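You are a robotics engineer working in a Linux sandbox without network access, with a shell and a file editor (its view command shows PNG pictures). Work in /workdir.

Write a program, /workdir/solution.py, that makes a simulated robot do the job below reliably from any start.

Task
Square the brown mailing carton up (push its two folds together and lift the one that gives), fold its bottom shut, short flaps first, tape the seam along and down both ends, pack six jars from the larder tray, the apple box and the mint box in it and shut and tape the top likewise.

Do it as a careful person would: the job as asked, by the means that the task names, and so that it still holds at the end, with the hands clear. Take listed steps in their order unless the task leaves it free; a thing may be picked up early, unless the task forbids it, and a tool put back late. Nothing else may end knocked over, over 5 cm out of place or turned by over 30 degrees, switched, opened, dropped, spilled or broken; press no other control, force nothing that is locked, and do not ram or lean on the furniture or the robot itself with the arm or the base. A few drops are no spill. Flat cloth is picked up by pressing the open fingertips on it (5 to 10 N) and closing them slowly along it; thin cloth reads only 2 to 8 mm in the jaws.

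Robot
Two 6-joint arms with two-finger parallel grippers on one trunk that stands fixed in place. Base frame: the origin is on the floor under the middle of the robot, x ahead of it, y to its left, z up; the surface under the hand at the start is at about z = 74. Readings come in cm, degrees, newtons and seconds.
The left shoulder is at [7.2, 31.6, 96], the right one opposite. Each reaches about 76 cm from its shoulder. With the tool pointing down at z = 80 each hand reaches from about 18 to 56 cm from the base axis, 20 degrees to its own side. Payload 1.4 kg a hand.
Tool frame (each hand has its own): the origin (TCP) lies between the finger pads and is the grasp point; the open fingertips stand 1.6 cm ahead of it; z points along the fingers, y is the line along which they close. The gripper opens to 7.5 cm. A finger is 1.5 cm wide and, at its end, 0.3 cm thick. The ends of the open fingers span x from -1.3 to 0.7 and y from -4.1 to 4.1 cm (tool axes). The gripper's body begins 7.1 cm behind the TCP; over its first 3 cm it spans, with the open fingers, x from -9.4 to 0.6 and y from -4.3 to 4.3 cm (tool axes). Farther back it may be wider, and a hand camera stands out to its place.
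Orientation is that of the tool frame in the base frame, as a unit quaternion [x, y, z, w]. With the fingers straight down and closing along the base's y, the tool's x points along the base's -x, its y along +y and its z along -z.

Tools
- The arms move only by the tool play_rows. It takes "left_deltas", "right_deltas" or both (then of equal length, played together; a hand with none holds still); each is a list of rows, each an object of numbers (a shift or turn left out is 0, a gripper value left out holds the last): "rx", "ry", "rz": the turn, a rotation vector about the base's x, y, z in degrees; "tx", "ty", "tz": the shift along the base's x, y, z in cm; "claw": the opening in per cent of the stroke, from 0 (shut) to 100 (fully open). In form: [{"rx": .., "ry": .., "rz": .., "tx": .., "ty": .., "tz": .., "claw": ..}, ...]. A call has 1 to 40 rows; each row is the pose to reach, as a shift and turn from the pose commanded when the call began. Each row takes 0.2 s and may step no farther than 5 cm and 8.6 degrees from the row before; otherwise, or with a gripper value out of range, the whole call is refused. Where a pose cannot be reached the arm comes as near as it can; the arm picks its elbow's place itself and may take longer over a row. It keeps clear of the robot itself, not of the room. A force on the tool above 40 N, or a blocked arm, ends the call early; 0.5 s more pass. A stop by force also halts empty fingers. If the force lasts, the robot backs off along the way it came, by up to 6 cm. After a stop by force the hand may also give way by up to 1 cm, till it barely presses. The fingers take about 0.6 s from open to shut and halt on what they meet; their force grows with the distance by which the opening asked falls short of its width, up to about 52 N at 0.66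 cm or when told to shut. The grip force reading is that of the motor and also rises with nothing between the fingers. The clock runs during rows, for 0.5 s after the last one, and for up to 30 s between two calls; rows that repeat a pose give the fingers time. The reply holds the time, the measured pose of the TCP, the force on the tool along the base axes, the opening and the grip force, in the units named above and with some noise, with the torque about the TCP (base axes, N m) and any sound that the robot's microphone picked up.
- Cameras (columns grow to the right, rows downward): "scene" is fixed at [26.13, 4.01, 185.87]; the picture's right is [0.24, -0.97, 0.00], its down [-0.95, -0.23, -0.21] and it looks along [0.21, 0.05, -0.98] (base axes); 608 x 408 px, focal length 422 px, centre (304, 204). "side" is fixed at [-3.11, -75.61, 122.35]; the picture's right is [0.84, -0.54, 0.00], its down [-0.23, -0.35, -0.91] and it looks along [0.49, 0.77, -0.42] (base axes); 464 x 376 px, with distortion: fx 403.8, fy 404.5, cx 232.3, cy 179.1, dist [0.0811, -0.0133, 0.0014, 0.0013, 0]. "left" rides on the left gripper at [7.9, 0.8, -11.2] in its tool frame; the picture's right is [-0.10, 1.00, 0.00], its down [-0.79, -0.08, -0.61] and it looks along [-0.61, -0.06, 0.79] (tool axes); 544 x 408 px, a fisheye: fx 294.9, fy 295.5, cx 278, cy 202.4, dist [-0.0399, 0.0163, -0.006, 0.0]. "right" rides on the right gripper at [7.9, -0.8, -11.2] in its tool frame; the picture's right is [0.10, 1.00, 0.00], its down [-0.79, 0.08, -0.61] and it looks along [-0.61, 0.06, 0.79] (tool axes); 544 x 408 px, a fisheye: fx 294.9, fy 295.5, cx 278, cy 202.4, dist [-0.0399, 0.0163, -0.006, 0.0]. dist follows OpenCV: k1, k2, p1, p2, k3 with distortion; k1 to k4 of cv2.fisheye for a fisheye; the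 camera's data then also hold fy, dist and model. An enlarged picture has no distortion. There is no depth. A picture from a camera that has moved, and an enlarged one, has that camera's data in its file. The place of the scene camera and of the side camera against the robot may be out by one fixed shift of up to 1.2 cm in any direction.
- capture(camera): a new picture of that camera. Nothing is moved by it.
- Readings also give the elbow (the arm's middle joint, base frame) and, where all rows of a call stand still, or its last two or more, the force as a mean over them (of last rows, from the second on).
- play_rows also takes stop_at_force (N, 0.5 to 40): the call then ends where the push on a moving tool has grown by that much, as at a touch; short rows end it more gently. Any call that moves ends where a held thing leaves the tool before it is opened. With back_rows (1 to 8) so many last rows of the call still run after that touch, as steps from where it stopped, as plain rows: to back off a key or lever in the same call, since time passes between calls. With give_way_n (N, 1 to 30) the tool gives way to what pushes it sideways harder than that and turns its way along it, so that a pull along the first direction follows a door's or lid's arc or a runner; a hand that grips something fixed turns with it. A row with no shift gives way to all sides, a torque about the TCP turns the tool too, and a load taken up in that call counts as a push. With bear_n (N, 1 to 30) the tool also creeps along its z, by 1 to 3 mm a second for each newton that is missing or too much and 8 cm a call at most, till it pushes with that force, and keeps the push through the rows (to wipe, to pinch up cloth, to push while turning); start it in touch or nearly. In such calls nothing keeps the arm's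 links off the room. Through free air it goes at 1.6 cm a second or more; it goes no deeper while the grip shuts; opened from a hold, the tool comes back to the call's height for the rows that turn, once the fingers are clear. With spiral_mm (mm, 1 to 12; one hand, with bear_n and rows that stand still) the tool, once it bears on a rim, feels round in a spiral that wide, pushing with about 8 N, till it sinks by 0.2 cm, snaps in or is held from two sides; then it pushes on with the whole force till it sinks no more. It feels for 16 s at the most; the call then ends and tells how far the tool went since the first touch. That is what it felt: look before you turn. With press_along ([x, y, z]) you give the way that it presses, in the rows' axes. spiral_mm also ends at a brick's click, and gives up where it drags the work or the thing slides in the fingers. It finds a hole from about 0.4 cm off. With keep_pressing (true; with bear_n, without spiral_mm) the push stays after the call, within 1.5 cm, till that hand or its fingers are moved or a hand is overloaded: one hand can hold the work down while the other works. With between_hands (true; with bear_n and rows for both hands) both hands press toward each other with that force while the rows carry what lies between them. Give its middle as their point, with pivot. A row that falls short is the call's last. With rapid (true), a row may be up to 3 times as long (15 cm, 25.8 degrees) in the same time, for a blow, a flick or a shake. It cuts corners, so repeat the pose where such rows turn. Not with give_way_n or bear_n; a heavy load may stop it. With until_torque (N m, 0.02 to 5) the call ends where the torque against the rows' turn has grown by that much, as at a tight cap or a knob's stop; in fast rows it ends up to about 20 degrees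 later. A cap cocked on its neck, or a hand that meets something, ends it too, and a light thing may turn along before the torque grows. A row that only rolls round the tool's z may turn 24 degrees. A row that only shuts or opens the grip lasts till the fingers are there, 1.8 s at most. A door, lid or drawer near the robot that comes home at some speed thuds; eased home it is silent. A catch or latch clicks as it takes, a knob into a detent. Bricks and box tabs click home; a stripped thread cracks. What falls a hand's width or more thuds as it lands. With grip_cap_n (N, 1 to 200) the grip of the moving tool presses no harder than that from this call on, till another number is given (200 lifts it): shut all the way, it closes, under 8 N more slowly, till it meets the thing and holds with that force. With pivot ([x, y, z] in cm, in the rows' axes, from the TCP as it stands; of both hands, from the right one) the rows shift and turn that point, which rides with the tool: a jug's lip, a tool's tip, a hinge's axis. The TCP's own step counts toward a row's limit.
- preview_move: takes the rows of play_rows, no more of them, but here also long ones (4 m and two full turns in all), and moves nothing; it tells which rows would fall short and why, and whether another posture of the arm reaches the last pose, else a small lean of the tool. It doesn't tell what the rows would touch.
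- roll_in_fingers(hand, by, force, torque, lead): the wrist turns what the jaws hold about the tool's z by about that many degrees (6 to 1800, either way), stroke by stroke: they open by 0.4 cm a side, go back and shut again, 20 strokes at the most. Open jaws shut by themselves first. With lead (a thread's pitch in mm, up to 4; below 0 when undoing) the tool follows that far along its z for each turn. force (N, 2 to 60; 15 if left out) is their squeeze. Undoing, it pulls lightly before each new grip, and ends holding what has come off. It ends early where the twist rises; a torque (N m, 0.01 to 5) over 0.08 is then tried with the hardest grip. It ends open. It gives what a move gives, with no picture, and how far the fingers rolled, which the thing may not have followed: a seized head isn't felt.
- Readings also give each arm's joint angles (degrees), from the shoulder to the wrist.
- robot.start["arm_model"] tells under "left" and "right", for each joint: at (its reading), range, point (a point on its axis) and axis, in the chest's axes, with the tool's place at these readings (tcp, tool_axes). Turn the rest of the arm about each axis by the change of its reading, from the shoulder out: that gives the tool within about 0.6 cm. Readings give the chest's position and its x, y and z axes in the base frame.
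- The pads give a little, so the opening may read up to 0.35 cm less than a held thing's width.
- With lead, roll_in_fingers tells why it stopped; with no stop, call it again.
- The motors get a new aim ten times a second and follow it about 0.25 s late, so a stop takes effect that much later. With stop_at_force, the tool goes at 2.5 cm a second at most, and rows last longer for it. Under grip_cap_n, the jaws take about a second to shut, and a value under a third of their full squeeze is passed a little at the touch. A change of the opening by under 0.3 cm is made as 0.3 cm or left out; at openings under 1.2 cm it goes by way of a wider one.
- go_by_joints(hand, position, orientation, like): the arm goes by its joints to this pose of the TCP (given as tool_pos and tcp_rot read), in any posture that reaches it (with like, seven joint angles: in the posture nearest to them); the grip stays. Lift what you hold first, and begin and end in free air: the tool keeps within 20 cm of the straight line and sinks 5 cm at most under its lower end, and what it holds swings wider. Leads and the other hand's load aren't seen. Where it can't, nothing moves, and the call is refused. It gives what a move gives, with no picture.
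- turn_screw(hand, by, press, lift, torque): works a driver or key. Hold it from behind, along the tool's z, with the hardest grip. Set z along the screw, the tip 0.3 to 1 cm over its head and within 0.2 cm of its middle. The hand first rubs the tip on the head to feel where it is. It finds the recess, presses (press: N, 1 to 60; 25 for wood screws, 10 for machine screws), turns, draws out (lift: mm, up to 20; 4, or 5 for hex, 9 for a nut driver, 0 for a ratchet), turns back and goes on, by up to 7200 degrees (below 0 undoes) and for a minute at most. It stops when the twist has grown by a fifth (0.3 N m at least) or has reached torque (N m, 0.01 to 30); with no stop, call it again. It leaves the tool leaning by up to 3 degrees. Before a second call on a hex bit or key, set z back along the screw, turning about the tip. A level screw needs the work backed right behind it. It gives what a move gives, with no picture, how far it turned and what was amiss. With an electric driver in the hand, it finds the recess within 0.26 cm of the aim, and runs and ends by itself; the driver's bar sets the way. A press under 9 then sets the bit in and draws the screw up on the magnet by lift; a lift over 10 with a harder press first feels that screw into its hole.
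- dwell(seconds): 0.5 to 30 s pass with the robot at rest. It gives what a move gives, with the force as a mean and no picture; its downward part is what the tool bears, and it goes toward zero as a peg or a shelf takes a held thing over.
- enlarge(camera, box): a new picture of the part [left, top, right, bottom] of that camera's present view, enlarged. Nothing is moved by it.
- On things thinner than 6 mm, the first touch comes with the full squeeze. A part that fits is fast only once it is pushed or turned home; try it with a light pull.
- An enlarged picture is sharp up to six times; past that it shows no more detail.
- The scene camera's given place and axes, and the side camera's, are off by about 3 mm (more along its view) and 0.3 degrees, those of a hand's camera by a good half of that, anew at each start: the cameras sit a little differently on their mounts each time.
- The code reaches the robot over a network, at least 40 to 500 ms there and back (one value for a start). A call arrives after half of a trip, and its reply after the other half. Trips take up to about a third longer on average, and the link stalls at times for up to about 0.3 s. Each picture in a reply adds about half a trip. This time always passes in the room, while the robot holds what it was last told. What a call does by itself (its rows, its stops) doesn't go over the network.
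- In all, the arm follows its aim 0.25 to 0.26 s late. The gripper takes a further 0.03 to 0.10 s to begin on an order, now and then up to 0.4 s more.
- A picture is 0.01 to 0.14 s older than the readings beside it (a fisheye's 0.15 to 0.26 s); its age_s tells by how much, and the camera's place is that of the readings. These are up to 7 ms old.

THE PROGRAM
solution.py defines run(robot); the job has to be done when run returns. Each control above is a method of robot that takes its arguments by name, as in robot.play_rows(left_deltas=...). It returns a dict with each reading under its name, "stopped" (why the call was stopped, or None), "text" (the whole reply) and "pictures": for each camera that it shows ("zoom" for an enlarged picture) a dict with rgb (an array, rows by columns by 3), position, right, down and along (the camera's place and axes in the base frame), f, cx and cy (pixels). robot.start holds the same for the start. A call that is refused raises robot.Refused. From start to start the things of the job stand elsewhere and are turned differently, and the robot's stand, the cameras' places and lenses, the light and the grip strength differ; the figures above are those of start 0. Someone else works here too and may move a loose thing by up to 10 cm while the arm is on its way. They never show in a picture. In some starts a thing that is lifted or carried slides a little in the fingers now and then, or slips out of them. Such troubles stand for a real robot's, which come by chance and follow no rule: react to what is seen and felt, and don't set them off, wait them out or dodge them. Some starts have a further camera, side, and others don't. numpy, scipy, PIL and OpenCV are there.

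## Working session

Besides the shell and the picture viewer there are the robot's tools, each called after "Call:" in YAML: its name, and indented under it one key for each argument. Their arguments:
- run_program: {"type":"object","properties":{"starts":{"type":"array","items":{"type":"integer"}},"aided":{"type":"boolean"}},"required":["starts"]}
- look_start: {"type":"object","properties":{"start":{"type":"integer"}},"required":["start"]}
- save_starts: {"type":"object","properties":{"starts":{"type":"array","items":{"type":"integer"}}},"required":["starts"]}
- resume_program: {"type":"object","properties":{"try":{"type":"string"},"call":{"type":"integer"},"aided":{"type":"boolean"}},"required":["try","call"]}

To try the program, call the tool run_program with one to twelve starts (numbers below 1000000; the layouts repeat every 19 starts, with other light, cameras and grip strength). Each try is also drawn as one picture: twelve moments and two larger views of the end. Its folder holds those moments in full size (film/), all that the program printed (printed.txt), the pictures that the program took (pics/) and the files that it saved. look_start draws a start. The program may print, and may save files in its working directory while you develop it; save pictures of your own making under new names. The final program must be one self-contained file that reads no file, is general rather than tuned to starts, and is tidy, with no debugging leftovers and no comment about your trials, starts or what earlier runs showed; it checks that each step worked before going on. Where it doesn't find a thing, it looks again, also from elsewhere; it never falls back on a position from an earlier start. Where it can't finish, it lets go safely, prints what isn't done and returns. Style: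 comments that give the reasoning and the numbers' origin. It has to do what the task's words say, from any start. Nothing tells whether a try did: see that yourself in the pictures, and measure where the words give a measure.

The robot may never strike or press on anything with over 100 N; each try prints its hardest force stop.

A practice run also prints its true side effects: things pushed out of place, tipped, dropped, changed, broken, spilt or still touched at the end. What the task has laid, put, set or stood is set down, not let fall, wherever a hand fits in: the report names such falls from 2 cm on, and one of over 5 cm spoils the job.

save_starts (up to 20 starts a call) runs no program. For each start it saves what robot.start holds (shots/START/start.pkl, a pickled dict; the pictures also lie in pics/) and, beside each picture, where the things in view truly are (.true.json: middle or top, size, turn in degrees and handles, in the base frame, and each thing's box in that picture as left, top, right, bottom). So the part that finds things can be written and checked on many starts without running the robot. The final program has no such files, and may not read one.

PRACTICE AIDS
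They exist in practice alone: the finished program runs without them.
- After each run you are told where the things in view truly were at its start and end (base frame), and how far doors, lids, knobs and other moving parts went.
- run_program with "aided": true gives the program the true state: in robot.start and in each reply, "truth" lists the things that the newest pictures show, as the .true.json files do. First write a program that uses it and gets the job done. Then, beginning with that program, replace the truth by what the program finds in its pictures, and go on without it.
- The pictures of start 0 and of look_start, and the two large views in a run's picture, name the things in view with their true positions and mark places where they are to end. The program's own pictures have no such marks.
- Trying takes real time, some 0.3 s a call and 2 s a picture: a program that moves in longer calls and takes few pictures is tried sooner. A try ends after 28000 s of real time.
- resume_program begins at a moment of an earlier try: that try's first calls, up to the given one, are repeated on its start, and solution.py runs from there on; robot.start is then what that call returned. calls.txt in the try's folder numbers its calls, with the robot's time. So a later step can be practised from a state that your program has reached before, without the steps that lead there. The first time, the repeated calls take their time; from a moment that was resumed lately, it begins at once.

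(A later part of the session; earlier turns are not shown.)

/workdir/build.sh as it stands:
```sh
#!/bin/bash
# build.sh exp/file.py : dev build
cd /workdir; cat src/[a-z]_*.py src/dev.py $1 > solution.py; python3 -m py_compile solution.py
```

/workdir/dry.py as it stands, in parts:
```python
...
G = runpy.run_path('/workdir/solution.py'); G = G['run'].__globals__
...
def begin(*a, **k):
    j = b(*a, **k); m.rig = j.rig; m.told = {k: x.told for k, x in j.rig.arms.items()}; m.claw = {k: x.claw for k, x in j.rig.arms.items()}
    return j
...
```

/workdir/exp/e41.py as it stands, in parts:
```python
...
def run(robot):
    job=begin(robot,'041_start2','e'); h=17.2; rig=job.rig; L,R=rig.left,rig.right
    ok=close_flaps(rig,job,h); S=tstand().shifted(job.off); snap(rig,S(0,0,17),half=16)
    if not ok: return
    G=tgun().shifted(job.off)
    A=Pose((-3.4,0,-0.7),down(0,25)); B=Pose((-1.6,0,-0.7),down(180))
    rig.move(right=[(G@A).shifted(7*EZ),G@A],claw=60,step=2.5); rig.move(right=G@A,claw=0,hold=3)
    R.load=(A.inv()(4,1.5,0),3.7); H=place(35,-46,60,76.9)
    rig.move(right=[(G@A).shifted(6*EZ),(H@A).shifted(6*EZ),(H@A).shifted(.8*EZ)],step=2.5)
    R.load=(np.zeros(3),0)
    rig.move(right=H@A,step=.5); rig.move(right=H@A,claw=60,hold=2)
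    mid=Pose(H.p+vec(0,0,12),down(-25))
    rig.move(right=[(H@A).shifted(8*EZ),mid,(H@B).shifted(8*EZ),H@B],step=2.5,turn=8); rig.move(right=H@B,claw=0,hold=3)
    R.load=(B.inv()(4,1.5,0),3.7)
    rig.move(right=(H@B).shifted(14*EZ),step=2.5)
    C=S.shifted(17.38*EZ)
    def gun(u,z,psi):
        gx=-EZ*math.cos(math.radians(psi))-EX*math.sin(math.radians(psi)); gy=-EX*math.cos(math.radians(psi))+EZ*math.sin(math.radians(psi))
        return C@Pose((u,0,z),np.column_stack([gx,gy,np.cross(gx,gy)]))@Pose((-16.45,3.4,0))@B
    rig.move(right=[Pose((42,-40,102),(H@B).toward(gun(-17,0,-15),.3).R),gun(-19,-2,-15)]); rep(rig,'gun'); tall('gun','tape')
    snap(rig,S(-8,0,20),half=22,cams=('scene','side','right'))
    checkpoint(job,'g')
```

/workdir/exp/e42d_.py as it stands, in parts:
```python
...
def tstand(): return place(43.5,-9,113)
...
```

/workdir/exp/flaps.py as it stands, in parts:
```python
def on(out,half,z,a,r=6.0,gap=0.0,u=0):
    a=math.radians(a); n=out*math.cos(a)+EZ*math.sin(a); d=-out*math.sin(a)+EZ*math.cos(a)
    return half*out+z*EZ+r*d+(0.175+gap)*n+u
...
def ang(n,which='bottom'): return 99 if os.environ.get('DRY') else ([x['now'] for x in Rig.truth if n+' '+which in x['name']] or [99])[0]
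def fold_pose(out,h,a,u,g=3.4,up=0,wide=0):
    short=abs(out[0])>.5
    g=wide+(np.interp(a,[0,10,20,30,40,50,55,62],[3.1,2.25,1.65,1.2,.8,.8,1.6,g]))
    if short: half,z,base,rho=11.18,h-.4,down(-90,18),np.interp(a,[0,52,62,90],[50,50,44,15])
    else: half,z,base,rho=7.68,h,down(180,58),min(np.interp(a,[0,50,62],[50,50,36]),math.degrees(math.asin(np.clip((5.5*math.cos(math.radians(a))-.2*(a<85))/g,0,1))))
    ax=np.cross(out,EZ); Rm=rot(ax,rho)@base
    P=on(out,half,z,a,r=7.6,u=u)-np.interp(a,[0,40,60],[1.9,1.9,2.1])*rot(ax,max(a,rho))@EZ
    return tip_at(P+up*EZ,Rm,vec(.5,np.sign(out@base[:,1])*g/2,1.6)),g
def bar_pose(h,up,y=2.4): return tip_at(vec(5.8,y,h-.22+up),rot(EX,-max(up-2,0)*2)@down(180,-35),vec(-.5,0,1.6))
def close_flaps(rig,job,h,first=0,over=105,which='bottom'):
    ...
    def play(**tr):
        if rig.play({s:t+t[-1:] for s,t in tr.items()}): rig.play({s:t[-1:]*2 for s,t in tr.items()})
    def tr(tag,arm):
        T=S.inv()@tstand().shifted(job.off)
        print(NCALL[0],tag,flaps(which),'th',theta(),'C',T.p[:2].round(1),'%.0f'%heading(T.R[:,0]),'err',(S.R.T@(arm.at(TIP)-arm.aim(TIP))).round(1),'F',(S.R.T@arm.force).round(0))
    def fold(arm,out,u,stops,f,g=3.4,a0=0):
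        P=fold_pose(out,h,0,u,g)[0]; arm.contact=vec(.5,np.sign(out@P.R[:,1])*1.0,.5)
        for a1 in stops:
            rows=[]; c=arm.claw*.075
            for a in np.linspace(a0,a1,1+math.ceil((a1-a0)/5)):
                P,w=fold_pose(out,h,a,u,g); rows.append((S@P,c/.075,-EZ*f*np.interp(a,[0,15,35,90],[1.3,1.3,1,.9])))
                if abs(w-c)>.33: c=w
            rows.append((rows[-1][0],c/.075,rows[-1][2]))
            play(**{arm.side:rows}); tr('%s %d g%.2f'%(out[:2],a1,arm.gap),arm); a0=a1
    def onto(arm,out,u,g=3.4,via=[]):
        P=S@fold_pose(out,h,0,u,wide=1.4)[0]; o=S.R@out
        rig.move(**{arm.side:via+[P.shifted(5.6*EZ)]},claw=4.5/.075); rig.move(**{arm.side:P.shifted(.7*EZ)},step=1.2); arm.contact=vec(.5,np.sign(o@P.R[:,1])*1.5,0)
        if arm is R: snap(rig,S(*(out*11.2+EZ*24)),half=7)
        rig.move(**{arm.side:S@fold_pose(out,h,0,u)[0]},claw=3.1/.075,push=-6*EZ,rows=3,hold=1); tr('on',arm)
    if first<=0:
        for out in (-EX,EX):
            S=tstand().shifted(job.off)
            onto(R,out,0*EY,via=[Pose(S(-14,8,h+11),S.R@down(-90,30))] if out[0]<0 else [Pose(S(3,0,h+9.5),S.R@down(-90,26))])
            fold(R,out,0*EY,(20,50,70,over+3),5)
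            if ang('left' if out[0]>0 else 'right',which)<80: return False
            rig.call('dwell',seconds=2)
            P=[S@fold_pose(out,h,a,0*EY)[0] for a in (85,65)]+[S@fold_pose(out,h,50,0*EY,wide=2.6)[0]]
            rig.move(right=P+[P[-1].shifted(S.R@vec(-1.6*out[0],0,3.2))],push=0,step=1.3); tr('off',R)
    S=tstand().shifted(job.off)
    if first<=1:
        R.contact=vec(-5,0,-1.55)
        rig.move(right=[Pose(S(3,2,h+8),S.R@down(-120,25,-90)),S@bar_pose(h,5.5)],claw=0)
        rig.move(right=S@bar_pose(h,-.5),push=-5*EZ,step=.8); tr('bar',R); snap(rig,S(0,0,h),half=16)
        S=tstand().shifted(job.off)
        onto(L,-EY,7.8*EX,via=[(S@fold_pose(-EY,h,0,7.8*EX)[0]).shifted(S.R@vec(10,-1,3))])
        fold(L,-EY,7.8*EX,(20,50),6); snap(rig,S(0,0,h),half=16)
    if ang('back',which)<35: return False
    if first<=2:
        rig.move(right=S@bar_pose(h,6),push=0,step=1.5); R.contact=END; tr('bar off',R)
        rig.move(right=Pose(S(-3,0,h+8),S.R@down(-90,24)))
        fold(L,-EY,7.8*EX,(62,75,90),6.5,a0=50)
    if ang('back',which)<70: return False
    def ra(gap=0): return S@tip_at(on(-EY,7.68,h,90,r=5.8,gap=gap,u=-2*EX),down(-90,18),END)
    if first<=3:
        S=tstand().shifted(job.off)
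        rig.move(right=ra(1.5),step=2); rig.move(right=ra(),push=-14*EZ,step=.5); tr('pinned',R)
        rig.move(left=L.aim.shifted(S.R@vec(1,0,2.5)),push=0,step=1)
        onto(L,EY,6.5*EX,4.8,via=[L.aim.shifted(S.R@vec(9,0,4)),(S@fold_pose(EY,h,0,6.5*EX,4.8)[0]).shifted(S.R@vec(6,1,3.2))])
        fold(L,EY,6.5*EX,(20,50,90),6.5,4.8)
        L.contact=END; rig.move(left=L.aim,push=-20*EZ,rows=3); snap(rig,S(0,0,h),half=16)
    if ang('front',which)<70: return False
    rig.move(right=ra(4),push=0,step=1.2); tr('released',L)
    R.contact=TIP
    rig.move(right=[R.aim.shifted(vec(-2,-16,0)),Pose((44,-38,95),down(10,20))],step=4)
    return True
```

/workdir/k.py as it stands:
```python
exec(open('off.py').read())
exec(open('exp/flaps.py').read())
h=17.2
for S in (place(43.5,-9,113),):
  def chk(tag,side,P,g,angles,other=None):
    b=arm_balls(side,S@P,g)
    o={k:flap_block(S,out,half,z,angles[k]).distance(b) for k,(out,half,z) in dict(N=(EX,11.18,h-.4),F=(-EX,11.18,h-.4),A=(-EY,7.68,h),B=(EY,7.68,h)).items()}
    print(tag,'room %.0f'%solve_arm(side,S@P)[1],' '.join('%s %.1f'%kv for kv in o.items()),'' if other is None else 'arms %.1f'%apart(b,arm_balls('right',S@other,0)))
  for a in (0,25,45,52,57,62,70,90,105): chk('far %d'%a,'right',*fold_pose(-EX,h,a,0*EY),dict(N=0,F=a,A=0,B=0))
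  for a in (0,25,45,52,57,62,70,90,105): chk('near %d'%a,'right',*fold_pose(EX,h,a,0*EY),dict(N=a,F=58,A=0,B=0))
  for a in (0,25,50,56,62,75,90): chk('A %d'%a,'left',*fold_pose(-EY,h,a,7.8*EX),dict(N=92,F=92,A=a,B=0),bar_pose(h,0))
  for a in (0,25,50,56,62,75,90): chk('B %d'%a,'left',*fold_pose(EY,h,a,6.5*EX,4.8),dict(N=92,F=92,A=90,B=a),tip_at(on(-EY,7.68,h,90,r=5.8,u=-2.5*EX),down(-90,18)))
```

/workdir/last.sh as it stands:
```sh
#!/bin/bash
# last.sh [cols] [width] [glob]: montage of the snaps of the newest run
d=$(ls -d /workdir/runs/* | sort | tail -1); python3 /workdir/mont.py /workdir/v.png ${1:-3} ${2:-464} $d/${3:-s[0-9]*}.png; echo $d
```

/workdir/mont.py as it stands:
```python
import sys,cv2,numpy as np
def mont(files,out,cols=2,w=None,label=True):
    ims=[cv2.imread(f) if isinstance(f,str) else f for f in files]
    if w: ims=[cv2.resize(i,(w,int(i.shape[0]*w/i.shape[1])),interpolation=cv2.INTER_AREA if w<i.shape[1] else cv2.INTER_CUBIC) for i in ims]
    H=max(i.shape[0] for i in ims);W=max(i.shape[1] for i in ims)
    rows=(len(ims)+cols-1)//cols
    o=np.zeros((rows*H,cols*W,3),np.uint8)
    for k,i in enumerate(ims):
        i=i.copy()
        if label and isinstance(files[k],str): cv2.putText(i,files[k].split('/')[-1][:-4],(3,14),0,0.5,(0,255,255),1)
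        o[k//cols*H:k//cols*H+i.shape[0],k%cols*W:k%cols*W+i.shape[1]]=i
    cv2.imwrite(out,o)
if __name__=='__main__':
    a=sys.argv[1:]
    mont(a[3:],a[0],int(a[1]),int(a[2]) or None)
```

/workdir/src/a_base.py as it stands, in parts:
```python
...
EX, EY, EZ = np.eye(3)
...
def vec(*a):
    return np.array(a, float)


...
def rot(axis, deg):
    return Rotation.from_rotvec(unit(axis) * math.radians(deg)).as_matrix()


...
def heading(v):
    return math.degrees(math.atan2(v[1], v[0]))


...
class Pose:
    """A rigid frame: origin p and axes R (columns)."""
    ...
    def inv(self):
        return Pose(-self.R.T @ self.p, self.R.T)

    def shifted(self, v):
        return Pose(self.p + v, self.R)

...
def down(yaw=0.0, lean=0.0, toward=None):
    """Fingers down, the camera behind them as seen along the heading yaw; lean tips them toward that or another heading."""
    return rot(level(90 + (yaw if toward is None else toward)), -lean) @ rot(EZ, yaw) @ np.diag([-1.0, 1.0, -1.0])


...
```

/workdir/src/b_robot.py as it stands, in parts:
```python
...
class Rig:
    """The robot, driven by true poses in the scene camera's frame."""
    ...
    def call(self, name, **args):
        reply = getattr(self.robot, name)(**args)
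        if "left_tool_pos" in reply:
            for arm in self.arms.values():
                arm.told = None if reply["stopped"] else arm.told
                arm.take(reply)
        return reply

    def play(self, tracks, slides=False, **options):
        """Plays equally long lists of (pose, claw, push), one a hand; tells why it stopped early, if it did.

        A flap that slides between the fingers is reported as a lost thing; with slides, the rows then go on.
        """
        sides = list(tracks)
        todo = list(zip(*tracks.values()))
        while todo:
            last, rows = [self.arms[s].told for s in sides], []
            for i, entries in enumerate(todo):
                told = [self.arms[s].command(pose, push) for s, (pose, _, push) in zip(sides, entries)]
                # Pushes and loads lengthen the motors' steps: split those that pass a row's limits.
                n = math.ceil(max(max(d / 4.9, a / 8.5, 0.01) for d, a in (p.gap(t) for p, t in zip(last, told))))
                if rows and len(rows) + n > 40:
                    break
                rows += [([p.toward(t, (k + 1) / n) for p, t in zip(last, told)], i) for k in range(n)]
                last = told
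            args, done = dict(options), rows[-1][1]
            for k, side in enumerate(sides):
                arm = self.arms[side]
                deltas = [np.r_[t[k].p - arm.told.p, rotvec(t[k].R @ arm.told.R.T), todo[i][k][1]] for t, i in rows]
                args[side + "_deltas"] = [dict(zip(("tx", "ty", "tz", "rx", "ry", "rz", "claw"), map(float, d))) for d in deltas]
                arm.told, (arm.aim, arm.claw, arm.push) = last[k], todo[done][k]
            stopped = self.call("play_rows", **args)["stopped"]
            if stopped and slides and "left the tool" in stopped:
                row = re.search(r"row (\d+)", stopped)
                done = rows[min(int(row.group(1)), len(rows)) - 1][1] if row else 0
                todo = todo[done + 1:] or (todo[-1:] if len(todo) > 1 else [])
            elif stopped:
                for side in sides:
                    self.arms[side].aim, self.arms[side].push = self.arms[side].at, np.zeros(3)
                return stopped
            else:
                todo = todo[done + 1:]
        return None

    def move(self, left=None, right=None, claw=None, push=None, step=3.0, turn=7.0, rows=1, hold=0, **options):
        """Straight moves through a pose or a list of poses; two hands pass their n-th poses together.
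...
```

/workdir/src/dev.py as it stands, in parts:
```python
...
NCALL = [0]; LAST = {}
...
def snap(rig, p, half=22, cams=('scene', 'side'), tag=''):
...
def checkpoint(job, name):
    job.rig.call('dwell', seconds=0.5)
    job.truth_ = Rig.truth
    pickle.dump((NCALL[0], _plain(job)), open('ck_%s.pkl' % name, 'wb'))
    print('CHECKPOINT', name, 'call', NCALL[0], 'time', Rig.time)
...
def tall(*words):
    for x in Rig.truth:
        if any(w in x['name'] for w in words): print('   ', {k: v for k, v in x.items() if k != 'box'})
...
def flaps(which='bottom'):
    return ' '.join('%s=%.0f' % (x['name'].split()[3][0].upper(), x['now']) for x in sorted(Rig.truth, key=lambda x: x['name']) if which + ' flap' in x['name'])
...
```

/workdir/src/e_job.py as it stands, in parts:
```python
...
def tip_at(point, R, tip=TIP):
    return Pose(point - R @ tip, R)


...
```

```bash
cd /workdir && python3 - <<'E'
s=open('src/b_robot.py').read()
s=s.replace('''        sides = list(tracks)
        todo = list(zip(*tracks.values()))
        while todo:
            last, rows''','''        sides = list(tracks)
        todo = list(zip(*tracks.values()))
        while todo:
            # Any stop takes the push off both hands, so the idle one is told its place again.
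            for side, arm in self.arms.items():
                if side not in sides and arm.push.any() and arm.told is arm.read:
                    sides, todo = sides + [side], [e + ((arm.aim, arm.claw, arm.push),) for e in todo]
            last, rows''')
s=s.replace('''                for side in sides:
                    self.arms[side].aim, self.arms[side].push = self.arms[side].at, np.zeros(3)
                return stopped''','''                for side in tracks:
                    self.arms[side].aim, self.arms[side].push = self.arms[side].at, np.zeros(3)
                return stopped''')
open('src/b_robot.py','w').write(s)
s=open('exp/flaps.py').read()
a=s.index("def fold_pose"); b=s.index("def bar_pose")
s=s[:a]+'''def fold_pose(out,h,a,u,g=3.3,up=0,wide=0):
    short=abs(out[0])>.5
    g=wide+(np.interp(a,[0,10,20,30,40,52,62,72,82,90],[3.1,2.25,1.65,1.2,.8,.8,1.7,2.6,3.1,g]))
    if short: half,z,base,rho=11.18,h-.4,down(-90,18),np.interp(a,[0,52,62,90],[50,50,46,15])
    else: half,z,base,rho=7.68,h,down(180,58),np.interp(a,[0,52,62,72,82,90],[50,50,44,22,8,0])
    ax=np.cross(out,EZ); Rm=rot(ax,rho)@base
    P=on(out,half,z,a,r=7.6,u=u)-np.interp(a,[0,40,60,80],[1.8,1.6,1.6,1.9])*rot(ax,max(a,rho))@EZ
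    return tip_at(P+up*EZ,Rm,vec(.5,np.sign(out@base[:,1])*g/2,1.6)),g
'''+s[b:]
s=s.replace("        if rig.play({s:t+t[-1:] for s,t in tr.items()}): rig.play({s:t[-1:]*2 for s,t in tr.items()})","        rig.play({s:t+t[-1:] for s,t in tr.items()},slides=True)")
s=s.replace("np.interp(a,[0,15,35,90],[1.3,1.3,1,.9])","np.interp(a,[0,10,25,50,65],[.8,.8,.6,.6,1])").replace("push=-6*EZ,rows=3,hold=1","push=-4*EZ,rows=3,hold=1")
s=s.replace("        if arm is R: snap(rig,S(*(out*11.2+EZ*24)),half=7)\n","")
s=s.replace("g=3.4","g=3.3").replace("7.8*EX","8.2*EX").replace("(20,50,70,over+3),5","(20,50,70,over+3),4.5").replace("(20,50),6","(20,52),6").replace("(62,75,90),6.5,a0=50","(62,72,82,90),6,a0=52").replace("(20,50,90),6.5,4.8","(20,52,72,90),6,4.8")
open('exp/flaps.py','w').write(s)
s=open('exp/e41_.py').read().replace("begin(robot,'041_start2','e')","begin(robot,'041_start2','e',at=('047_start2',111))").replace("close_flaps(rig,job,h)","close_flaps(rig,job,h,first=1.5)")
open('exp/e41_.py','w').write(s)
s=open('exp/flaps.py').read()
s=s.replace("""snap(rig,S(0,0,h),half=16)
        S=tstand().shifted(job.off)
        onto(L,-EY""","""
    if first<=1.5:
        S=tstand().shifted(job.off)
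        onto(L,-EY""").replace("(20,52),6); snap(rig,S(0,0,h),half=16)","(20,52),6)")
open('exp/flaps.py','w').write(s)
s=open('k.py').read().replace("7.8*EX","8.2*EX"); open('k.py','w').write(s)
E
python3 k.py | tail -14; cat exp/flaps.py exp/e41_.py > exp/e41.py && ./build.sh exp/e41.py && python3 dry.py; sed -n 108,114p runs/047_start2/calls.txt | cut -c1-150
```

```text
A 0 room 46 N 4.1 F 12.4 A 0.0 B 4.3 arms 2.2
A 25 room 43 N 4.8 F 12.7 A 0.0 B 2.7 arms 1.1
A 50 room 39 N 3.4 F 12.1 A -0.2 B 0.8 arms 2.6
A 56 room 39 N 2.7 F 11.9 A -0.2 B 0.6 arms 2.7
A 62 room 39 N 1.8 F 11.7 A -0.2 B 0.1 arms 2.7
A 75 room 48 N 0.9 F 11.5 A -0.2 B 2.5 arms 2.0
A 90 room 54 N 0.3 F 11.5 A -0.2 B 4.1 arms 1.4
B 0 room 33 N 4.1 F 10.8 A 5.5 B 0.0 arms 5.2
B 25 room 31 N 4.9 F 11.1 A 5.5 B 0.0 arms 5.2
B 50 room 29 N 3.4 F 10.5 A 3.7 B -0.2 arms 5.3
B 56 room 30 N 2.7 F 10.3 A 2.9 B -0.2 arms 5.2
B 62 room 32 N 1.9 F 10.0 A 1.8 B -0.2 arms 5.2
B 75 room 49 N 1.0 F 9.9 A 0.4 B -0.2 arms 5.2
B 90 room 58 N 0.3 F 9.8 A -0.2 B -0.2 arms 5.2

dry time 77
108 218.9 s dwell
109 221.9 s play_rows
110 226.4 s play_rows
111 228.9 s play_rows
112 229.3 s enlarge
113 229.9 s enlarge
114 234.8 s play_rows
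```

```bash
cd /workdir && sed -i "s/begin(robot,'041_start2','e',at=('047_start2',111))/begin(robot,'041_start2','e')/; s/,first=1.5)/)/" exp/e41_.py && cat exp/flaps.py exp/e41_.py > exp/e41.py && ./build.sh exp/e41.py && python3 dry.py
```

```text
dry time 126
```

Call:
resume_program:
  try: "041_start2"
  call: 86
  aided: true

```text
start 2: the program ran to its end; ended at 191 s after 10 calls; force stops 0; side effects: pc carton right bottom is still touched; picture: runs/048_start2/film.png
truly, at the start (base frame, cm): brown mailing carton middle [42.4, 0.3, 74.2], turned -110.0 degrees; jar middle [57.4, 30.7, 77.7], turned -90.0 degrees; brown mailing carton inside top [38.4, 1.7, 81.8], turned -110.0 degrees; jar middle [57.4, 22.3, 77.7], turned -81.0 degrees; jar middle [49.5, 30.7, 77.7], turned -81.0 degrees; jar middle [49.5, 22.3, 77.7], turned -99.0 degrees; jar middle [41.6, 30.7, 77.7], turned -99.0 degrees; jar middle [41.6, 22.3, 77.7], turned -90.0 degrees; apple box middle [43.8, -51.8, 77.6], turned -102.0 degrees; mint box middle [56.1, -49.3, 77.6], turned -58.0 degrees; brown mailing carton back bottom flap middle [29.1, -10.8, 75.1], turned to 0.0 degrees (shut 90.0, open 0.0); brown mailing carton back wall middle [37.1, -13.8, 75.1], turned to 178.0 degrees (shut 90.0, open 0.0); brown mailing carton right bottom flap middle [28.2, -14.2, 74.4], turned to -0.0 degrees (shut 90.0, open 0.0); brown mailing carton right wall middle [35.9, -17.1, 74.4], turned to 2.0 degrees (shut 90.0, open 0.0); brown mailing carton back top flap middle [45.2, -16.8, 75.1], turned to 0.0 degrees (shut 90.0, open 0.0); brown mailing carton right top flap middle [43.6, -19.9, 74.4], turned to -0.0 degrees (shut 90.0, open 0.0)
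truly, at the end (base frame, cm): brown mailing carton middle [36.1, -12.3, 88.2], turned -64.0 degrees; jar middle [57.4, 30.7, 77.7], turned -90.0 degrees; brown mailing carton inside top [43.4, -9.8, 92.4], turned -64.0 degrees; jar middle [57.4, 22.3, 77.7], turned -81.0 degrees; jar middle [49.5, 30.7, 77.7], turned -81.0 degrees; jar middle [49.5, 22.3, 77.7], turned -99.0 degrees; jar middle [41.6, 30.7, 77.7], turned -99.0 degrees; jar middle [41.6, 22.3, 77.7], turned -90.0 degrees; apple box middle [43.8, -51.8, 77.6], turned -102.0 degrees; mint box middle [56.1, -49.3, 77.6], turned -58.0 degrees; brown mailing carton right bottom flap middle [46.6, -16.4, 91.8], turned to 79.6 degrees (shut 90.0, open 0.0); brown mailing carton right wall middle [47.8, -18.8, 86.1], turned to 90.5 degrees (shut 90.0, open 0.0); brown mailing carton front bottom flap middle [36.9, -13.8, 96.7], turned to 0.6 degrees (shut 90.0, open 0.0); brown mailing carton back bottom flap middle [50.7, -7.0, 96.7], turned to -1.4 degrees (shut 90.0, open 0.0); brown mailing carton back wall middle [49.9, -5.6, 88.2], turned to 89.5 degrees (shut 90.0, open 0.0); brown mailing carton right top flap middle [47.0, -17.4, 78.0], turned to -0.0 degrees (shut 90.0, open 0.0)
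truly, parts that move: brown mailing carton back bottom flap turns from 90 (shut) to 0 (open) degrees: 0 at the start, -1.6 to 0.1 on the way, -1.4 at the end; brown mailing carton back wall turns from 90 (shut) to 0 (open) degrees: 178 at the start, 89.4 to 178 on the way, 89.5 at the end; brown mailing carton right bottom flap turns from 90 (shut) to 0 (open) degrees: -0 at the start, -0 to 79.6 on the way, 79.6 at the end; brown mailing carton right wall turns from 90 (shut) to 0 (open) degrees: 2 at the start, 2 to 90.6 on the way, 90.5 at the end; brown mailing carton back top flap turns from 90 (shut) to 0 (open) degrees: 0 at the start, 0 to 0 on the way, 0 at the end; brown mailing carton right top flap turns from 90 (shut) to 0 (open) degrees: -0 at the start, -0 to -0 on the way, -0 at the end; brown mailing carton front bottom flap turns from 90 (shut) to 0 (open) degrees: 0.6 at the start, 0.6 to 0.6 on the way, 0.6 at the end; brown mailing carton front top flap turns from 90 (shut) to 0 (open) degrees: 1.4 at the start, 1.4 to 1.4 on the way, 1.4 at the end
89 on B=0 F=1 R=4 th 88.4 C [0. 0.] -0 err [ 0.  -0.1 -0.2] F [-1. -1.  4.]
90 [-1. -0.] 20 g1.53 B=0 F=1 R=20 th 87.2 C [0.7 0.4] 3 err [ 0.1 -0.2 -0.1] F [ 1. -3.  5.]
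  [91] play_rows STOPPED: stopped in row 8 (right hand): the held thing left the tool; the commanded pose is now the
92 [-1. -0.] 50 g0.71 B=-2 F=1 L=-0 R=42 th 85.0 C [1.7 0.5] 3 err [-0.1 -0.4  0.3] F [-3.  2.  6.]
93 [-1. -0.] 70 g2.45 B=-1 F=1 R=50 th 90.6 C [2.4 0.2] 3 err [-0.4  0.   0. ] F [-1. -2.  7.]
94 [-1. -0.] 108 g3.23 B=-1 F=1 R=80 th 90.5 C [-1.  -0.1] 3 err [-3.6 -0.2  2. ] F [-4.  2. 23.]
[96] T : C [36.1, -12.3, 88.2] yaw -64 tilt 90; backB=-1; backW=90; frontB=1; rightB=80; rightT=-0; rightW=90
```

```bash
cd /workdir && python3 - <<'E'
s=open('exp/flaps.py').read()
s=s.replace("def bar_pose(h,up,y=2.4)","""def back_pose(out,h,a,y=0):
    Rm=down(heading(-out),-30); k=np.interp(a,[0,45,65,75],[3,2.4,2,0])
    return tip_at(on(out,11.18,h-.4,a,r=np.interp(a,[65,75],[7.6,5.6]),u=y*EY),Rm,vec(-.5-.69*k,0,1.6-.72*k))
def bar_pose(h,up,y=2.8)""")
a=s.index("    if first<=0"); b=s.index("    if first<=1:")
s=s[:a]+'''    if first<=0:
        R.contact=vec(-2,0,0)
        for out in (-EX,EX):
            S=tstand().shifted(job.off); P=S@back_pose(out,h,0)
            via=[Pose(S(-14,8,h+11),S.R@down(-90,24))] if out[0]<0 else [Pose(S(-2,0,h+11),S.R@down(-90,24))]
            rig.move(right=via+[P.shifted(2.5*EZ),P.shifted(.6*EZ)],claw=0,turn=8.2); a0=0
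            for a1 in (20,45,over):
                play(right=[(S@back_pose(out,h,a),0,S.R@(-EZ*np.interp(a,[0,30,90],[1.5,3.2,4])-out*np.interp(a,[0,30,90],[.5,.9,0]))) for a in np.linspace(a0,a1,1+math.ceil((a1-a0)/6))]); tr('%s %d'%(out[:2],a1),R); a0=a1
            if ang('left' if out[0]>0 else 'right',which)<80: return False
            rig.call('dwell',seconds=1.5)
            rig.move(right=[S@back_pose(out,h,a) for a in (85,65)]+[(S@back_pose(out,h,60)).shifted(4.5*EZ)],push=0,step=1.5); tr('off',R)
    S=tstand().shifted(job.off)
'''+s[b:]
s=s.replace("rig.move(right=[Pose(S(3,2,h+8),S.R@down(-120,25,-90)),S@bar_pose(h,5.5)],claw=0)","rig.move(right=S@bar_pose(h,5.5),claw=0)")
s=s.replace("np.interp(a,[0,10,25,50,65],[.8,.8,.6,.6,1])","np.interp(a,[0,10,25,50,65],[1,1,.85,.85,1])")
a=s.index("    if first<=2:"); b=s.index("    if ang('back',which)<70")
s=s[:a]+'''    if first<=2:
        A=(52,55,57,58,62,68,75,82,90); U=(-.5,-.5,.5,3,5.5,6,6,6,6)
        F=[fold_pose(-EY,h,a,8.2*EX) for a in A]; G=[F[0][1]]+[g for P,g in F]
        play(left=[(S@P,g/.075,-6*EZ) for (P,_),g in zip(F,G)],right=[(S@bar_pose(h,u),0,-5*EZ*(u<0)) for u in U]); tr('A 90',L); R.contact=END
        rig.move(right=Pose(S(-3,0,h+8),S.R@down(-90,24)))
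'''+s[b:]
s=s.replace("(20,52,72,90),6,4.8","(52,90),6,4.8").replace("(20,52),6)","(52,),6)")
open('exp/flaps.py','w').write(s)
s=open('k.py').read()
s=s.replace("*fold_pose(-EX,h,a,0*EY),","back_pose(-EX,h,a),0,").replace("*fold_pose(EX,h,a,0*EY),","back_pose(EX,h,a),0,").replace("(0,25,45,52,57,62,70,90,105)","(0,25,45,62,70,90,105)")
s=s[:s.index("  for a in (0,25,50,56,62,75,90): chk('A")]+"  for a,u in zip((52,55,57,58,62,68,75),(0,0,.5,3,5.5,6,6)): chk('bar %d'%a,'right',bar_pose(h,u),0,dict(N=95,F=95,A=a,B=0))\n"
open('k.py','w').write(s)
E
python3 k.py; cat exp/flaps.py exp/e41_.py > exp/e41.py && ./build.sh exp/e41.py && python3 dry.py
```

```text
far 0 room 5 N 13.2 F 0.3 A 4.4 B 4.4 
far 25 room 3 N 9.7 F -0.0 A 4.1 B 4.1 
far 45 room 3 N 6.9 F -0.0 A 3.6 B 3.6 
far 62 room 5 N 5.1 F 0.0 A 3.4 B 3.4 
far 70 room 6 N 4.5 F -0.2 A 3.4 B 3.4 
far 90 room 10 N 3.8 F -0.1 A 3.4 B 3.4 
far 105 room 13 N 2.6 F -0.1 A 3.4 B 3.4 
near 0 room 14 N 0.3 F 8.9 A 4.4 B 4.4 
near 25 room 12 N -0.0 F 5.7 A 4.1 B 4.1 
near 45 room 13 N -0.0 F 3.0 A 3.6 B 3.6 
near 62 room 15 N 0.0 F 0.6 A 3.4 B 3.4 
near 70 room 17 N -0.2 F -0.5 A 3.4 B 3.4 
near 90 room 21 N -0.1 F -0.2 A 3.4 B 3.4 
near 105 room 24 N -0.1 F -0.7 A 3.4 B 3.4 
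bar 52 room 25 N 0.3 F 0.8 A 0.3 B 0.6 
bar 55 room 25 N 0.3 F 0.8 A 0.1 B 0.6 
bar 57 room 24 N 0.8 F 1.3 A -0.1 B 0.6 
bar 58 room 22 N 3.3 F 3.8 A 1.3 B 0.4 
bar 62 room 23 N 5.8 F 6.2 A 3.3 B 0.4 
bar 68 room 24 N 6.3 F 6.6 A 4.0 B 0.6 
bar 75 room 24 N 6.3 F 6.6 A 4.6 B 0.6 
  [87] LIMIT right room 0.4 at row 17/21 [ 47.83 -21.78 101.78] [ 26.  32.  62.  84. 113. -71.]
  [92] LIMIT right room -4.3 at row 7/8 [ 46.01 -14.35 100.3 ] [ 39.  38.  58.  89. 118. -71.]
  [93] LIMIT right room -7.5 at row 2/27 [ 45.62 -13.43 100.74] [ 36.  41.  47.  92. 109. -54.]
dry time 104
```

```bash
cd /workdir && python3 - <<'E'
s=open('exp/flaps.py').read()
s=s.replace("def back_pose(out,h,a,y=0):","def back_pose(out,h,a,y=-.5):").replace("Rm=down(heading(-out),-30);","Rm=rot(EX,-14 if out[0]<0 else -8)@down(heading(-out),-30);")
open('exp/flaps.py','w').write(s)
E
python3 k.py | head -14; cat exp/flaps.py exp/e41_.py > exp/e41.py && ./build.sh exp/e41.py && python3 dry.py
```

```text
far 0 room 27 N 13.0 F 0.3 A 5.2 B 3.7 
far 25 room 24 N 9.4 F -0.0 A 4.9 B 3.5 
far 45 room 24 N 6.8 F -0.1 A 4.2 B 3.1 
far 62 room 25 N 5.1 F -0.0 A 3.9 B 2.6 
far 70 room 27 N 4.5 F -0.2 A 4.0 B 2.3 
far 90 room 30 N 3.4 F -0.2 A 4.0 B 1.9 
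far 105 room 33 N 2.3 F -0.2 A 4.0 B 1.9 
near 0 room 18 N 0.3 F 8.8 A 4.7 B 4.2 
near 25 room 23 N -0.0 F 5.6 A 4.4 B 3.9 
near 45 room 25 N -0.1 F 2.8 A 3.7 B 3.5 
near 62 room 27 N 0.0 F 0.4 A 3.4 B 3.2 
near 70 room 29 N -0.2 F -0.6 A 3.5 B 3.0 
near 90 room 32 N -0.1 F -0.6 A 3.5 B 2.7 
near 105 room 31 N -0.2 F -1.1 A 3.5 B 2.7 

dry time 103
```

Call:
resume_program:
  try: "041_start2"
  call: 86
  aided: true

```text
start 2: the program ran to its end; ended at 293 s after 51 calls; force stops 0; side effects: pc carton back bottom is still touched; pc carton front bottom is still touched; pc gun is still touched; picture: runs/049_start2/film.png
truly, at the start (base frame, cm): brown mailing carton middle [42.4, 0.3, 74.2], turned -110.0 degrees; jar middle [57.4, 30.7, 77.7], turned -90.0 degrees; brown mailing carton inside top [38.4, 1.7, 81.8], turned -110.0 degrees; jar middle [57.4, 22.3, 77.7], turned -81.0 degrees; jar middle [49.5, 30.7, 77.7], turned -81.0 degrees; jar middle [49.5, 22.3, 77.7], turned -99.0 degrees; jar middle [41.6, 30.7, 77.7], turned -99.0 degrees; jar middle [41.6, 22.3, 77.7], turned -90.0 degrees; apple box middle [43.8, -51.8, 77.6], turned -102.0 degrees; mint box middle [56.1, -49.3, 77.6], turned -58.0 degrees; brown mailing carton back bottom flap middle [29.1, -10.8, 75.1], turned to 0.0 degrees (shut 90.0, open 0.0); brown mailing carton back wall middle [37.1, -13.8, 75.1], turned to 178.0 degrees (shut 90.0, open 0.0); brown mailing carton right bottom flap middle [28.2, -14.2, 74.4], turned to -0.0 degrees (shut 90.0, open 0.0); brown mailing carton right wall middle [35.9, -17.1, 74.4], turned to 2.0 degrees (shut 90.0, open 0.0); brown mailing carton back top flap middle [45.2, -16.8, 75.1], turned to 0.0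 degrees (shut 90.0, open 0.0); brown mailing carton right top flap middle [43.6, -19.9, 74.4], turned to -0.0 degrees (shut 90.0, open 0.0)
truly, at the end (base frame, cm): brown mailing carton middle [36.5, -13.0, 86.4], turned -66.0 degrees; jar middle [57.4, 30.7, 77.7], turned -90.0 degrees; brown mailing carton inside top [43.5, -9.9, 90.6], turned -66.0 degrees; jar middle [57.4, 22.3, 77.7], turned -81.0 degrees; jar middle [49.5, 30.7, 77.7], turned -81.0 degrees; jar middle [49.5, 22.3, 77.7], turned -99.0 degrees; jar middle [41.6, 30.7, 77.7], turned -99.0 degrees; jar middle [41.6, 22.3, 77.7], turned -90.0 degrees; apple box middle [43.8, -51.8, 77.6], turned -102.0 degrees; mint box middle [56.1, -49.3, 77.6], turned -58.0 degrees; brown mailing carton left bottom flap middle [40.4, -3.4, 90.8], turned to 90.0 degrees (shut 90.0, open 0.0); red tape gun middle [54.2, -35.1, 101.4], turned 109.0 degrees; brown mailing carton left wall middle [39.0, 0.1, 86.4], turned to 87.9 degrees (shut 90.0, open 0.0); brown mailing carton front bottom flap middle [39.9, -11.4, 91.2], turned to 90.3 degrees (shut 90.0, open 0.0); brown mailing carton back bottom flap middle [47.2, -8.8, 91.2], turned to 90.3 degrees (shut 90.0, open 0.0); brown mailing carton back wall middle [50.7, -7.2, 86.4], turned to 92.1 degrees (shut 90.0, open 0.0)
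truly, parts that move: brown mailing carton back bottom flap turns from 90 (shut) to 0 (open) degrees: 0 at the start, 0 to 90.4 on the way, 90.3 at the end; brown mailing carton back wall turns from 90 (shut) to 0 (open) degrees: 178 at the start, 91.5 to 178 on the way, 92.1 at the end; brown mailing carton right bottom flap turns from 90 (shut) to 0 (open) degrees: -0 at the start, -0 to 108.7 on the way, 90 at the end; brown mailing carton right wall turns from 90 (shut) to 0 (open) degrees: 2 at the start, 2 to 88.5 on the way, 87.7 at the end; brown mailing carton back top flap turns from 90 (shut) to 0 (open) degrees: 0 at the start, 0 to 0 on the way, 0 at the end; brown mailing carton right top flap turns from 90 (shut) to 0 (open) degrees: -0 at the start, -0 to -0 on the way, -0 at the end; brown mailing carton front bottom flap turns from 90 (shut) to 0 (open) degrees: 0.6 at the start, -1.4 to 90.3 on the way, 90.3 at the end; brown mailing carton front top flap turns from 90 (shut) to 0 (open) degrees: 1.4 at the start, 1.4 to 1.4 on the way, 1.4 at the end
[-3.  1.  4.]
89 [-1. -0.] 45 B=0 F=1 R=45 th 88.2 C [ 0.8 -0.1] -0 err [ 0.1 -0.2 -0. ] F [-1.  3.  3.]
90 [-1. -0.] 105 B=0 F=1 R=109 th 88.5 C [ 0.9 -0. ] -0 err [-0.2  0.2  0. ] F [-0. -0.  4.]
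92 off B=0 F=1 L=0 R=61 th 88.3 C [ 0.9 -0. ] -0 err [-0.1  0.  -0.1] F [-1.  1. -1.]
94 [1. 0.] 20 B=0 F=1 L=13 R=61 th 88.5 C [-0.4 -0.1] -0 err [ 0.4 -0.   0.2] F [ 2. -1.  5.]
95 [1. 0.] 45 B=0 F=1 L=41 R=61 th 88.4 C [-0.6 -0.1] -0 err [0.1 0.1 0.2] F [0. 1. 6.]
96 [1. 0.] 105 B=0 F=0 L=105 th 87.9 C [-1.1 -0.1] 1 err [0.6 0.1 0.6] F [ 4. -0.  7.]
98 off B=0 F=0 L=59 R=61 th 87.9 C [-1.3 -0.1] 1 err [-0.  -0.  -0.1] F [ 0.  0. -2.]
100 bar B=0 F=0 L=99 R=92 th 87.9 C [ 0.1 -0. ] -1 err [-0.2  0.2 -0.3] F [0. 1. 4.]
103 on B=2 F=0 L=99 R=92 th 87.9 C [0. 0.] -0 err [ 0.3  0.2 -0.7] F [1. 1. 3.]
  [104] play_rows STOPPED: stopped in row 12 (left hand): the held thing left the tool; the commanded pose is now the
105 [-0. -1.] 52 g0.82 B=51 F=0 L=100 R=94 th 88.2 C [0.2 0.4] 2 err [ 0.5 -0.1 -1. ] F [ 2. -3.  8.]
106 A 90 B=90 F=0 L=90 th 87.4 C [-0.6  0.3] 1 err [-0.3  0.2 -0.4] F [-1. -1.  8.]
109 pinned B=90 F=0 L=90 R=90 th 87.4 C [ 0.  -0.2] 0 err [-0.1  0.4 -0.2] F [-0.  2. 22.]
113 on B=90 F=1 L=90 R=90 th 87.4 C [-0.  -0.1] 0 err [ 0.2  0.4 -0.8] F [ 4. -2.  8.]
  [114] play_rows STOPPED: stopped in row 5 (left hand): the held thing left the tool; the commanded pose is now the 
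  [115] play_rows STOPPED: stopped in row 6 (left hand): the held thing left the tool; the commanded pose is now the 
116 [0. 1.] 52 g0.78 B=90 F=49 L=90 R=90 th 87.9 C [-0.1 -0.8] 0 err [ 0.1 -0.1 -0.6] F [-1.  1.  5.]
117 [0. 1.] 90 g4.76 B=90 F=90 L=90 R=90 th 87.9 C [-0.2 -0.8] 0 err [-0.  -0.1 -0.5] F [-2. -1.  8.]
[120] T : C [36.9, -12.8, 86.4] yaw -66 tilt 90; backB=90; backW=92; frontB=90; leftB=90; leftW=88; rightB=90
121 released B=90 F=90 L=90 R=90 th 87.9 C [-0.2 -0.2] 0 err [ 0.6  0.  -1.3] F [ 0. -1. 24.]
[124] T : C [36.5, -13.0, 86.4] yaw -66 tilt 90; backB=90; backW=92; frontB=90; leftB=90; leftT=0; leftW=88
133 gun B=90 F=90 L=90 th 87.9 F [-0. -1. 24.] [-0.  1. -4.] gap 4.76 [([36.5, -13.0, 86.4], -66.0)]
    {'name': 'red tape gun', 'centre': [54.2, -35.1, 101.4], 'size': [30.7, 12.5, 5.8], 'yaw': 109.0, 'tilt': 91, 'foot_top_z': [84.9, 117.9], 'handles': [[54.3, -35.9, 110.9]]}
[136] T : C [36.5, -13.0, 86.4] yaw -66 tilt 90; backB=90; backW=92; frontB=90; leftB=90; leftW=88; red tape gun [54.2, -35.1, 101.4] yaw 109 tilt 91
CHECKPOINT g call 137 time 293.2
```

```bash
cd /workdir && cp exp/flaps.py exp/flaps49.py && ./last.sh 3 560
```

```text
/workdir/runs/049_start2
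```

View /workdir/v.png

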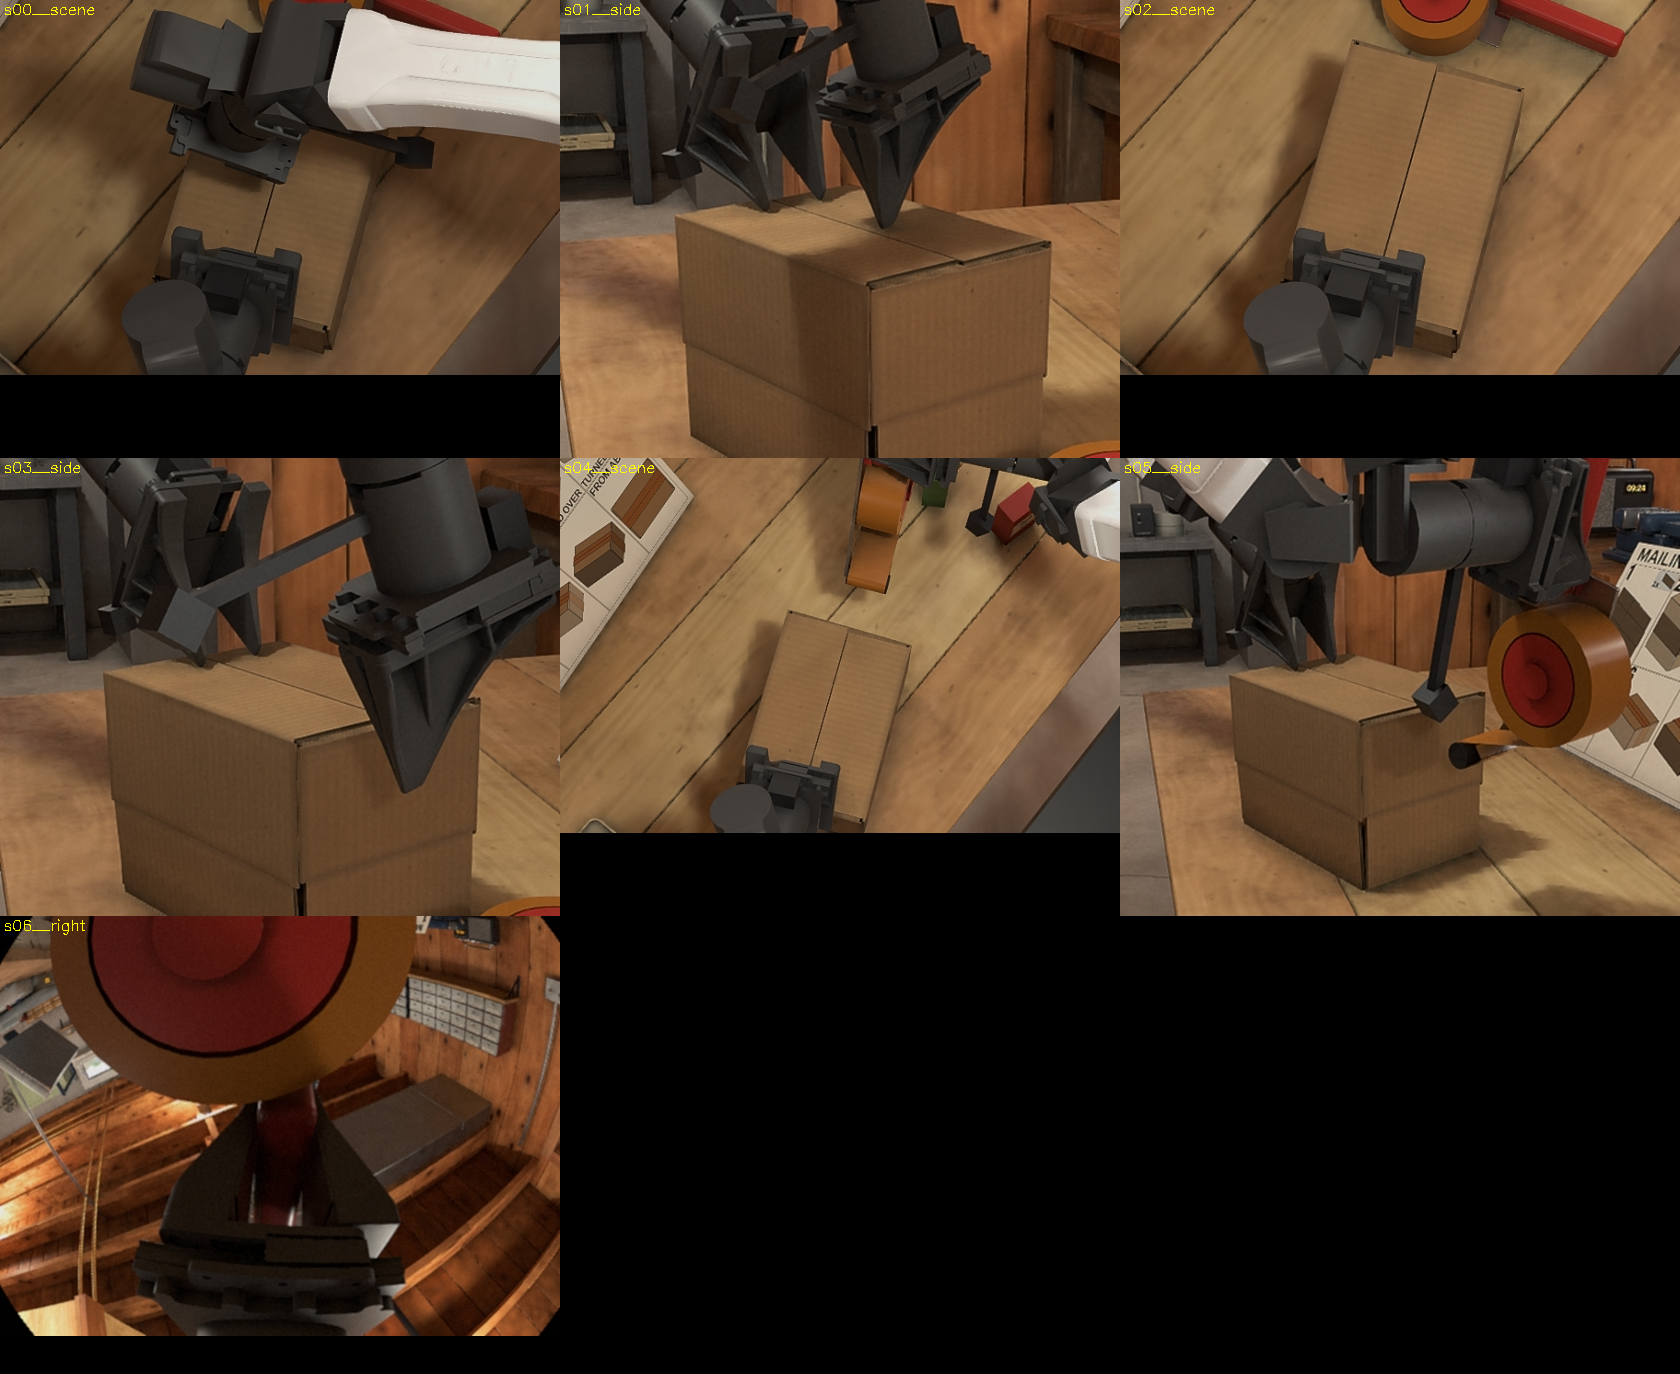

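```bash
cd /workdir && cat > exp/tape.py <<'E'
GRIP_B=Pose((-1.6,0,-0.7),down(180)); ROLLER=vec(16.45,-3.4,0)
def gun_pose(C,u,z,psi,y=0):
    gx=-EZ*math.cos(math.radians(psi))-EX*math.sin(math.radians(psi)); gy=-EX*math.cos(math.radians(psi))+EZ*math.sin(math.radians(psi))
    return C@Pose((u,y,z),np.column_stack([gx,gy,np.cross(gx,gy)]))@Pose(-ROLLER)@GRIP_B
def seam_path(s,r=1.2,half=11.35):
    """roller centre (u,z) and inward normal; s = tape length from the middle of the top; corners take 2 units"""
    k=np.sign(s) or 1; d=abs(s)-half
    if d<=0: return s,r,-EZ
    a=math.radians(min(d/2,1)*90); n=vec(k*math.sin(a),0,math.cos(a))
    return k*half+r*n[0],r*n[2]-max(d-2,0),-n
E
cat > exp/e50_.py <<'E'
def run(robot):
    job=begin(robot,'049_start2','g'); h=17.2; rig=job.rig; L,R=rig.left,rig.right
    S=tstand().shifted(job.off); C=S.shifted(17.38*EZ); R.contact=GRIP_B.inv()(ROLLER)
    def tr(tag):
        T=S.inv()@tstand().shifted(job.off); G=R.at@GRIP_B.inv(); t=LAST['red tape gun']
        print(NCALL[0],tag,flaps(),'C',T.p[:2].round(1),'roller',C.inv()(G(ROLLER)).round(1),'gunerr',(C.R.T@(np.array(t['centre'])+job.off-G(2.33,1.62,0))).round(1),t['yaw'],t['tilt'],'F',(S.R.T@R.force).round(0),(S.R.T@L.force).round(0))
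        tall('strip','tape '*0+'seam')
    psi=lambda s: np.interp(s,[-17,-12,8,13],[-10,0,35,55])
    def go(s0,s1,f,step=.7):
        rows=[]
        for s in np.linspace(s0,s1,1+math.ceil(abs(s1-s0)/step)):
            u,z,n=seam_path(s); rows.append((gun_pose(C,u,z,psi(s)),0,C.R@n*f))
        rig.play({'right':rows+rows[-1:]}); tr('s %.1f'%s1)
    tr('start'); print([x['name'] for x in Rig.truth])
    rig.move(right=gun_pose(C,-13.8,-3.8,-10),step=1.5,hold=1); tr('near')
    rig.move(right=gun_pose(C,-12.55,-3.8,-10),push=C.R@EX*5,step=.4,hold=3); tr('press'); snap(rig,C(-11,0,-2),half=9,cams=('side',))
    go(-17.15,-13.35,5); go(-13.35,-11.35,6,.4); snap(rig,C(-11,0,-2),half=9,cams=('side',))
    go(-11.35,-3,8); snap(rig,C(-8,0,0),half=12)
    print([x['name'] for x in Rig.truth])
    checkpoint(job,'h')
E
cat exp/flaps.py exp/tape.py exp/e50_.py > exp/e50.py && ./build.sh exp/e50.py && python3 dry.py v | cut -c1-200
```

```text
dry time 0Traceback (most recent call last):
  File "/workdir/dry.py", line 42, in <module>
    with contextlib.redirect_stdout(buf): G['run'](m)
                                          ~~~~~~~~^^^
  File "/workdir/solution.py", line 958, in run
    tr('start'); print([x['name'] for x in Rig.truth])
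    ~~^^^^^^^^^
  File "/workdir/solution.py", line 949, in tr
    T=S.inv()@tstand().shifted(job.off); G=R.at@GRIP_B.inv(); t=LAST['red tape gun']
                                                                ~~~~^^^^^^^^^^^^^^^^
KeyError: 'red tape gun'
```

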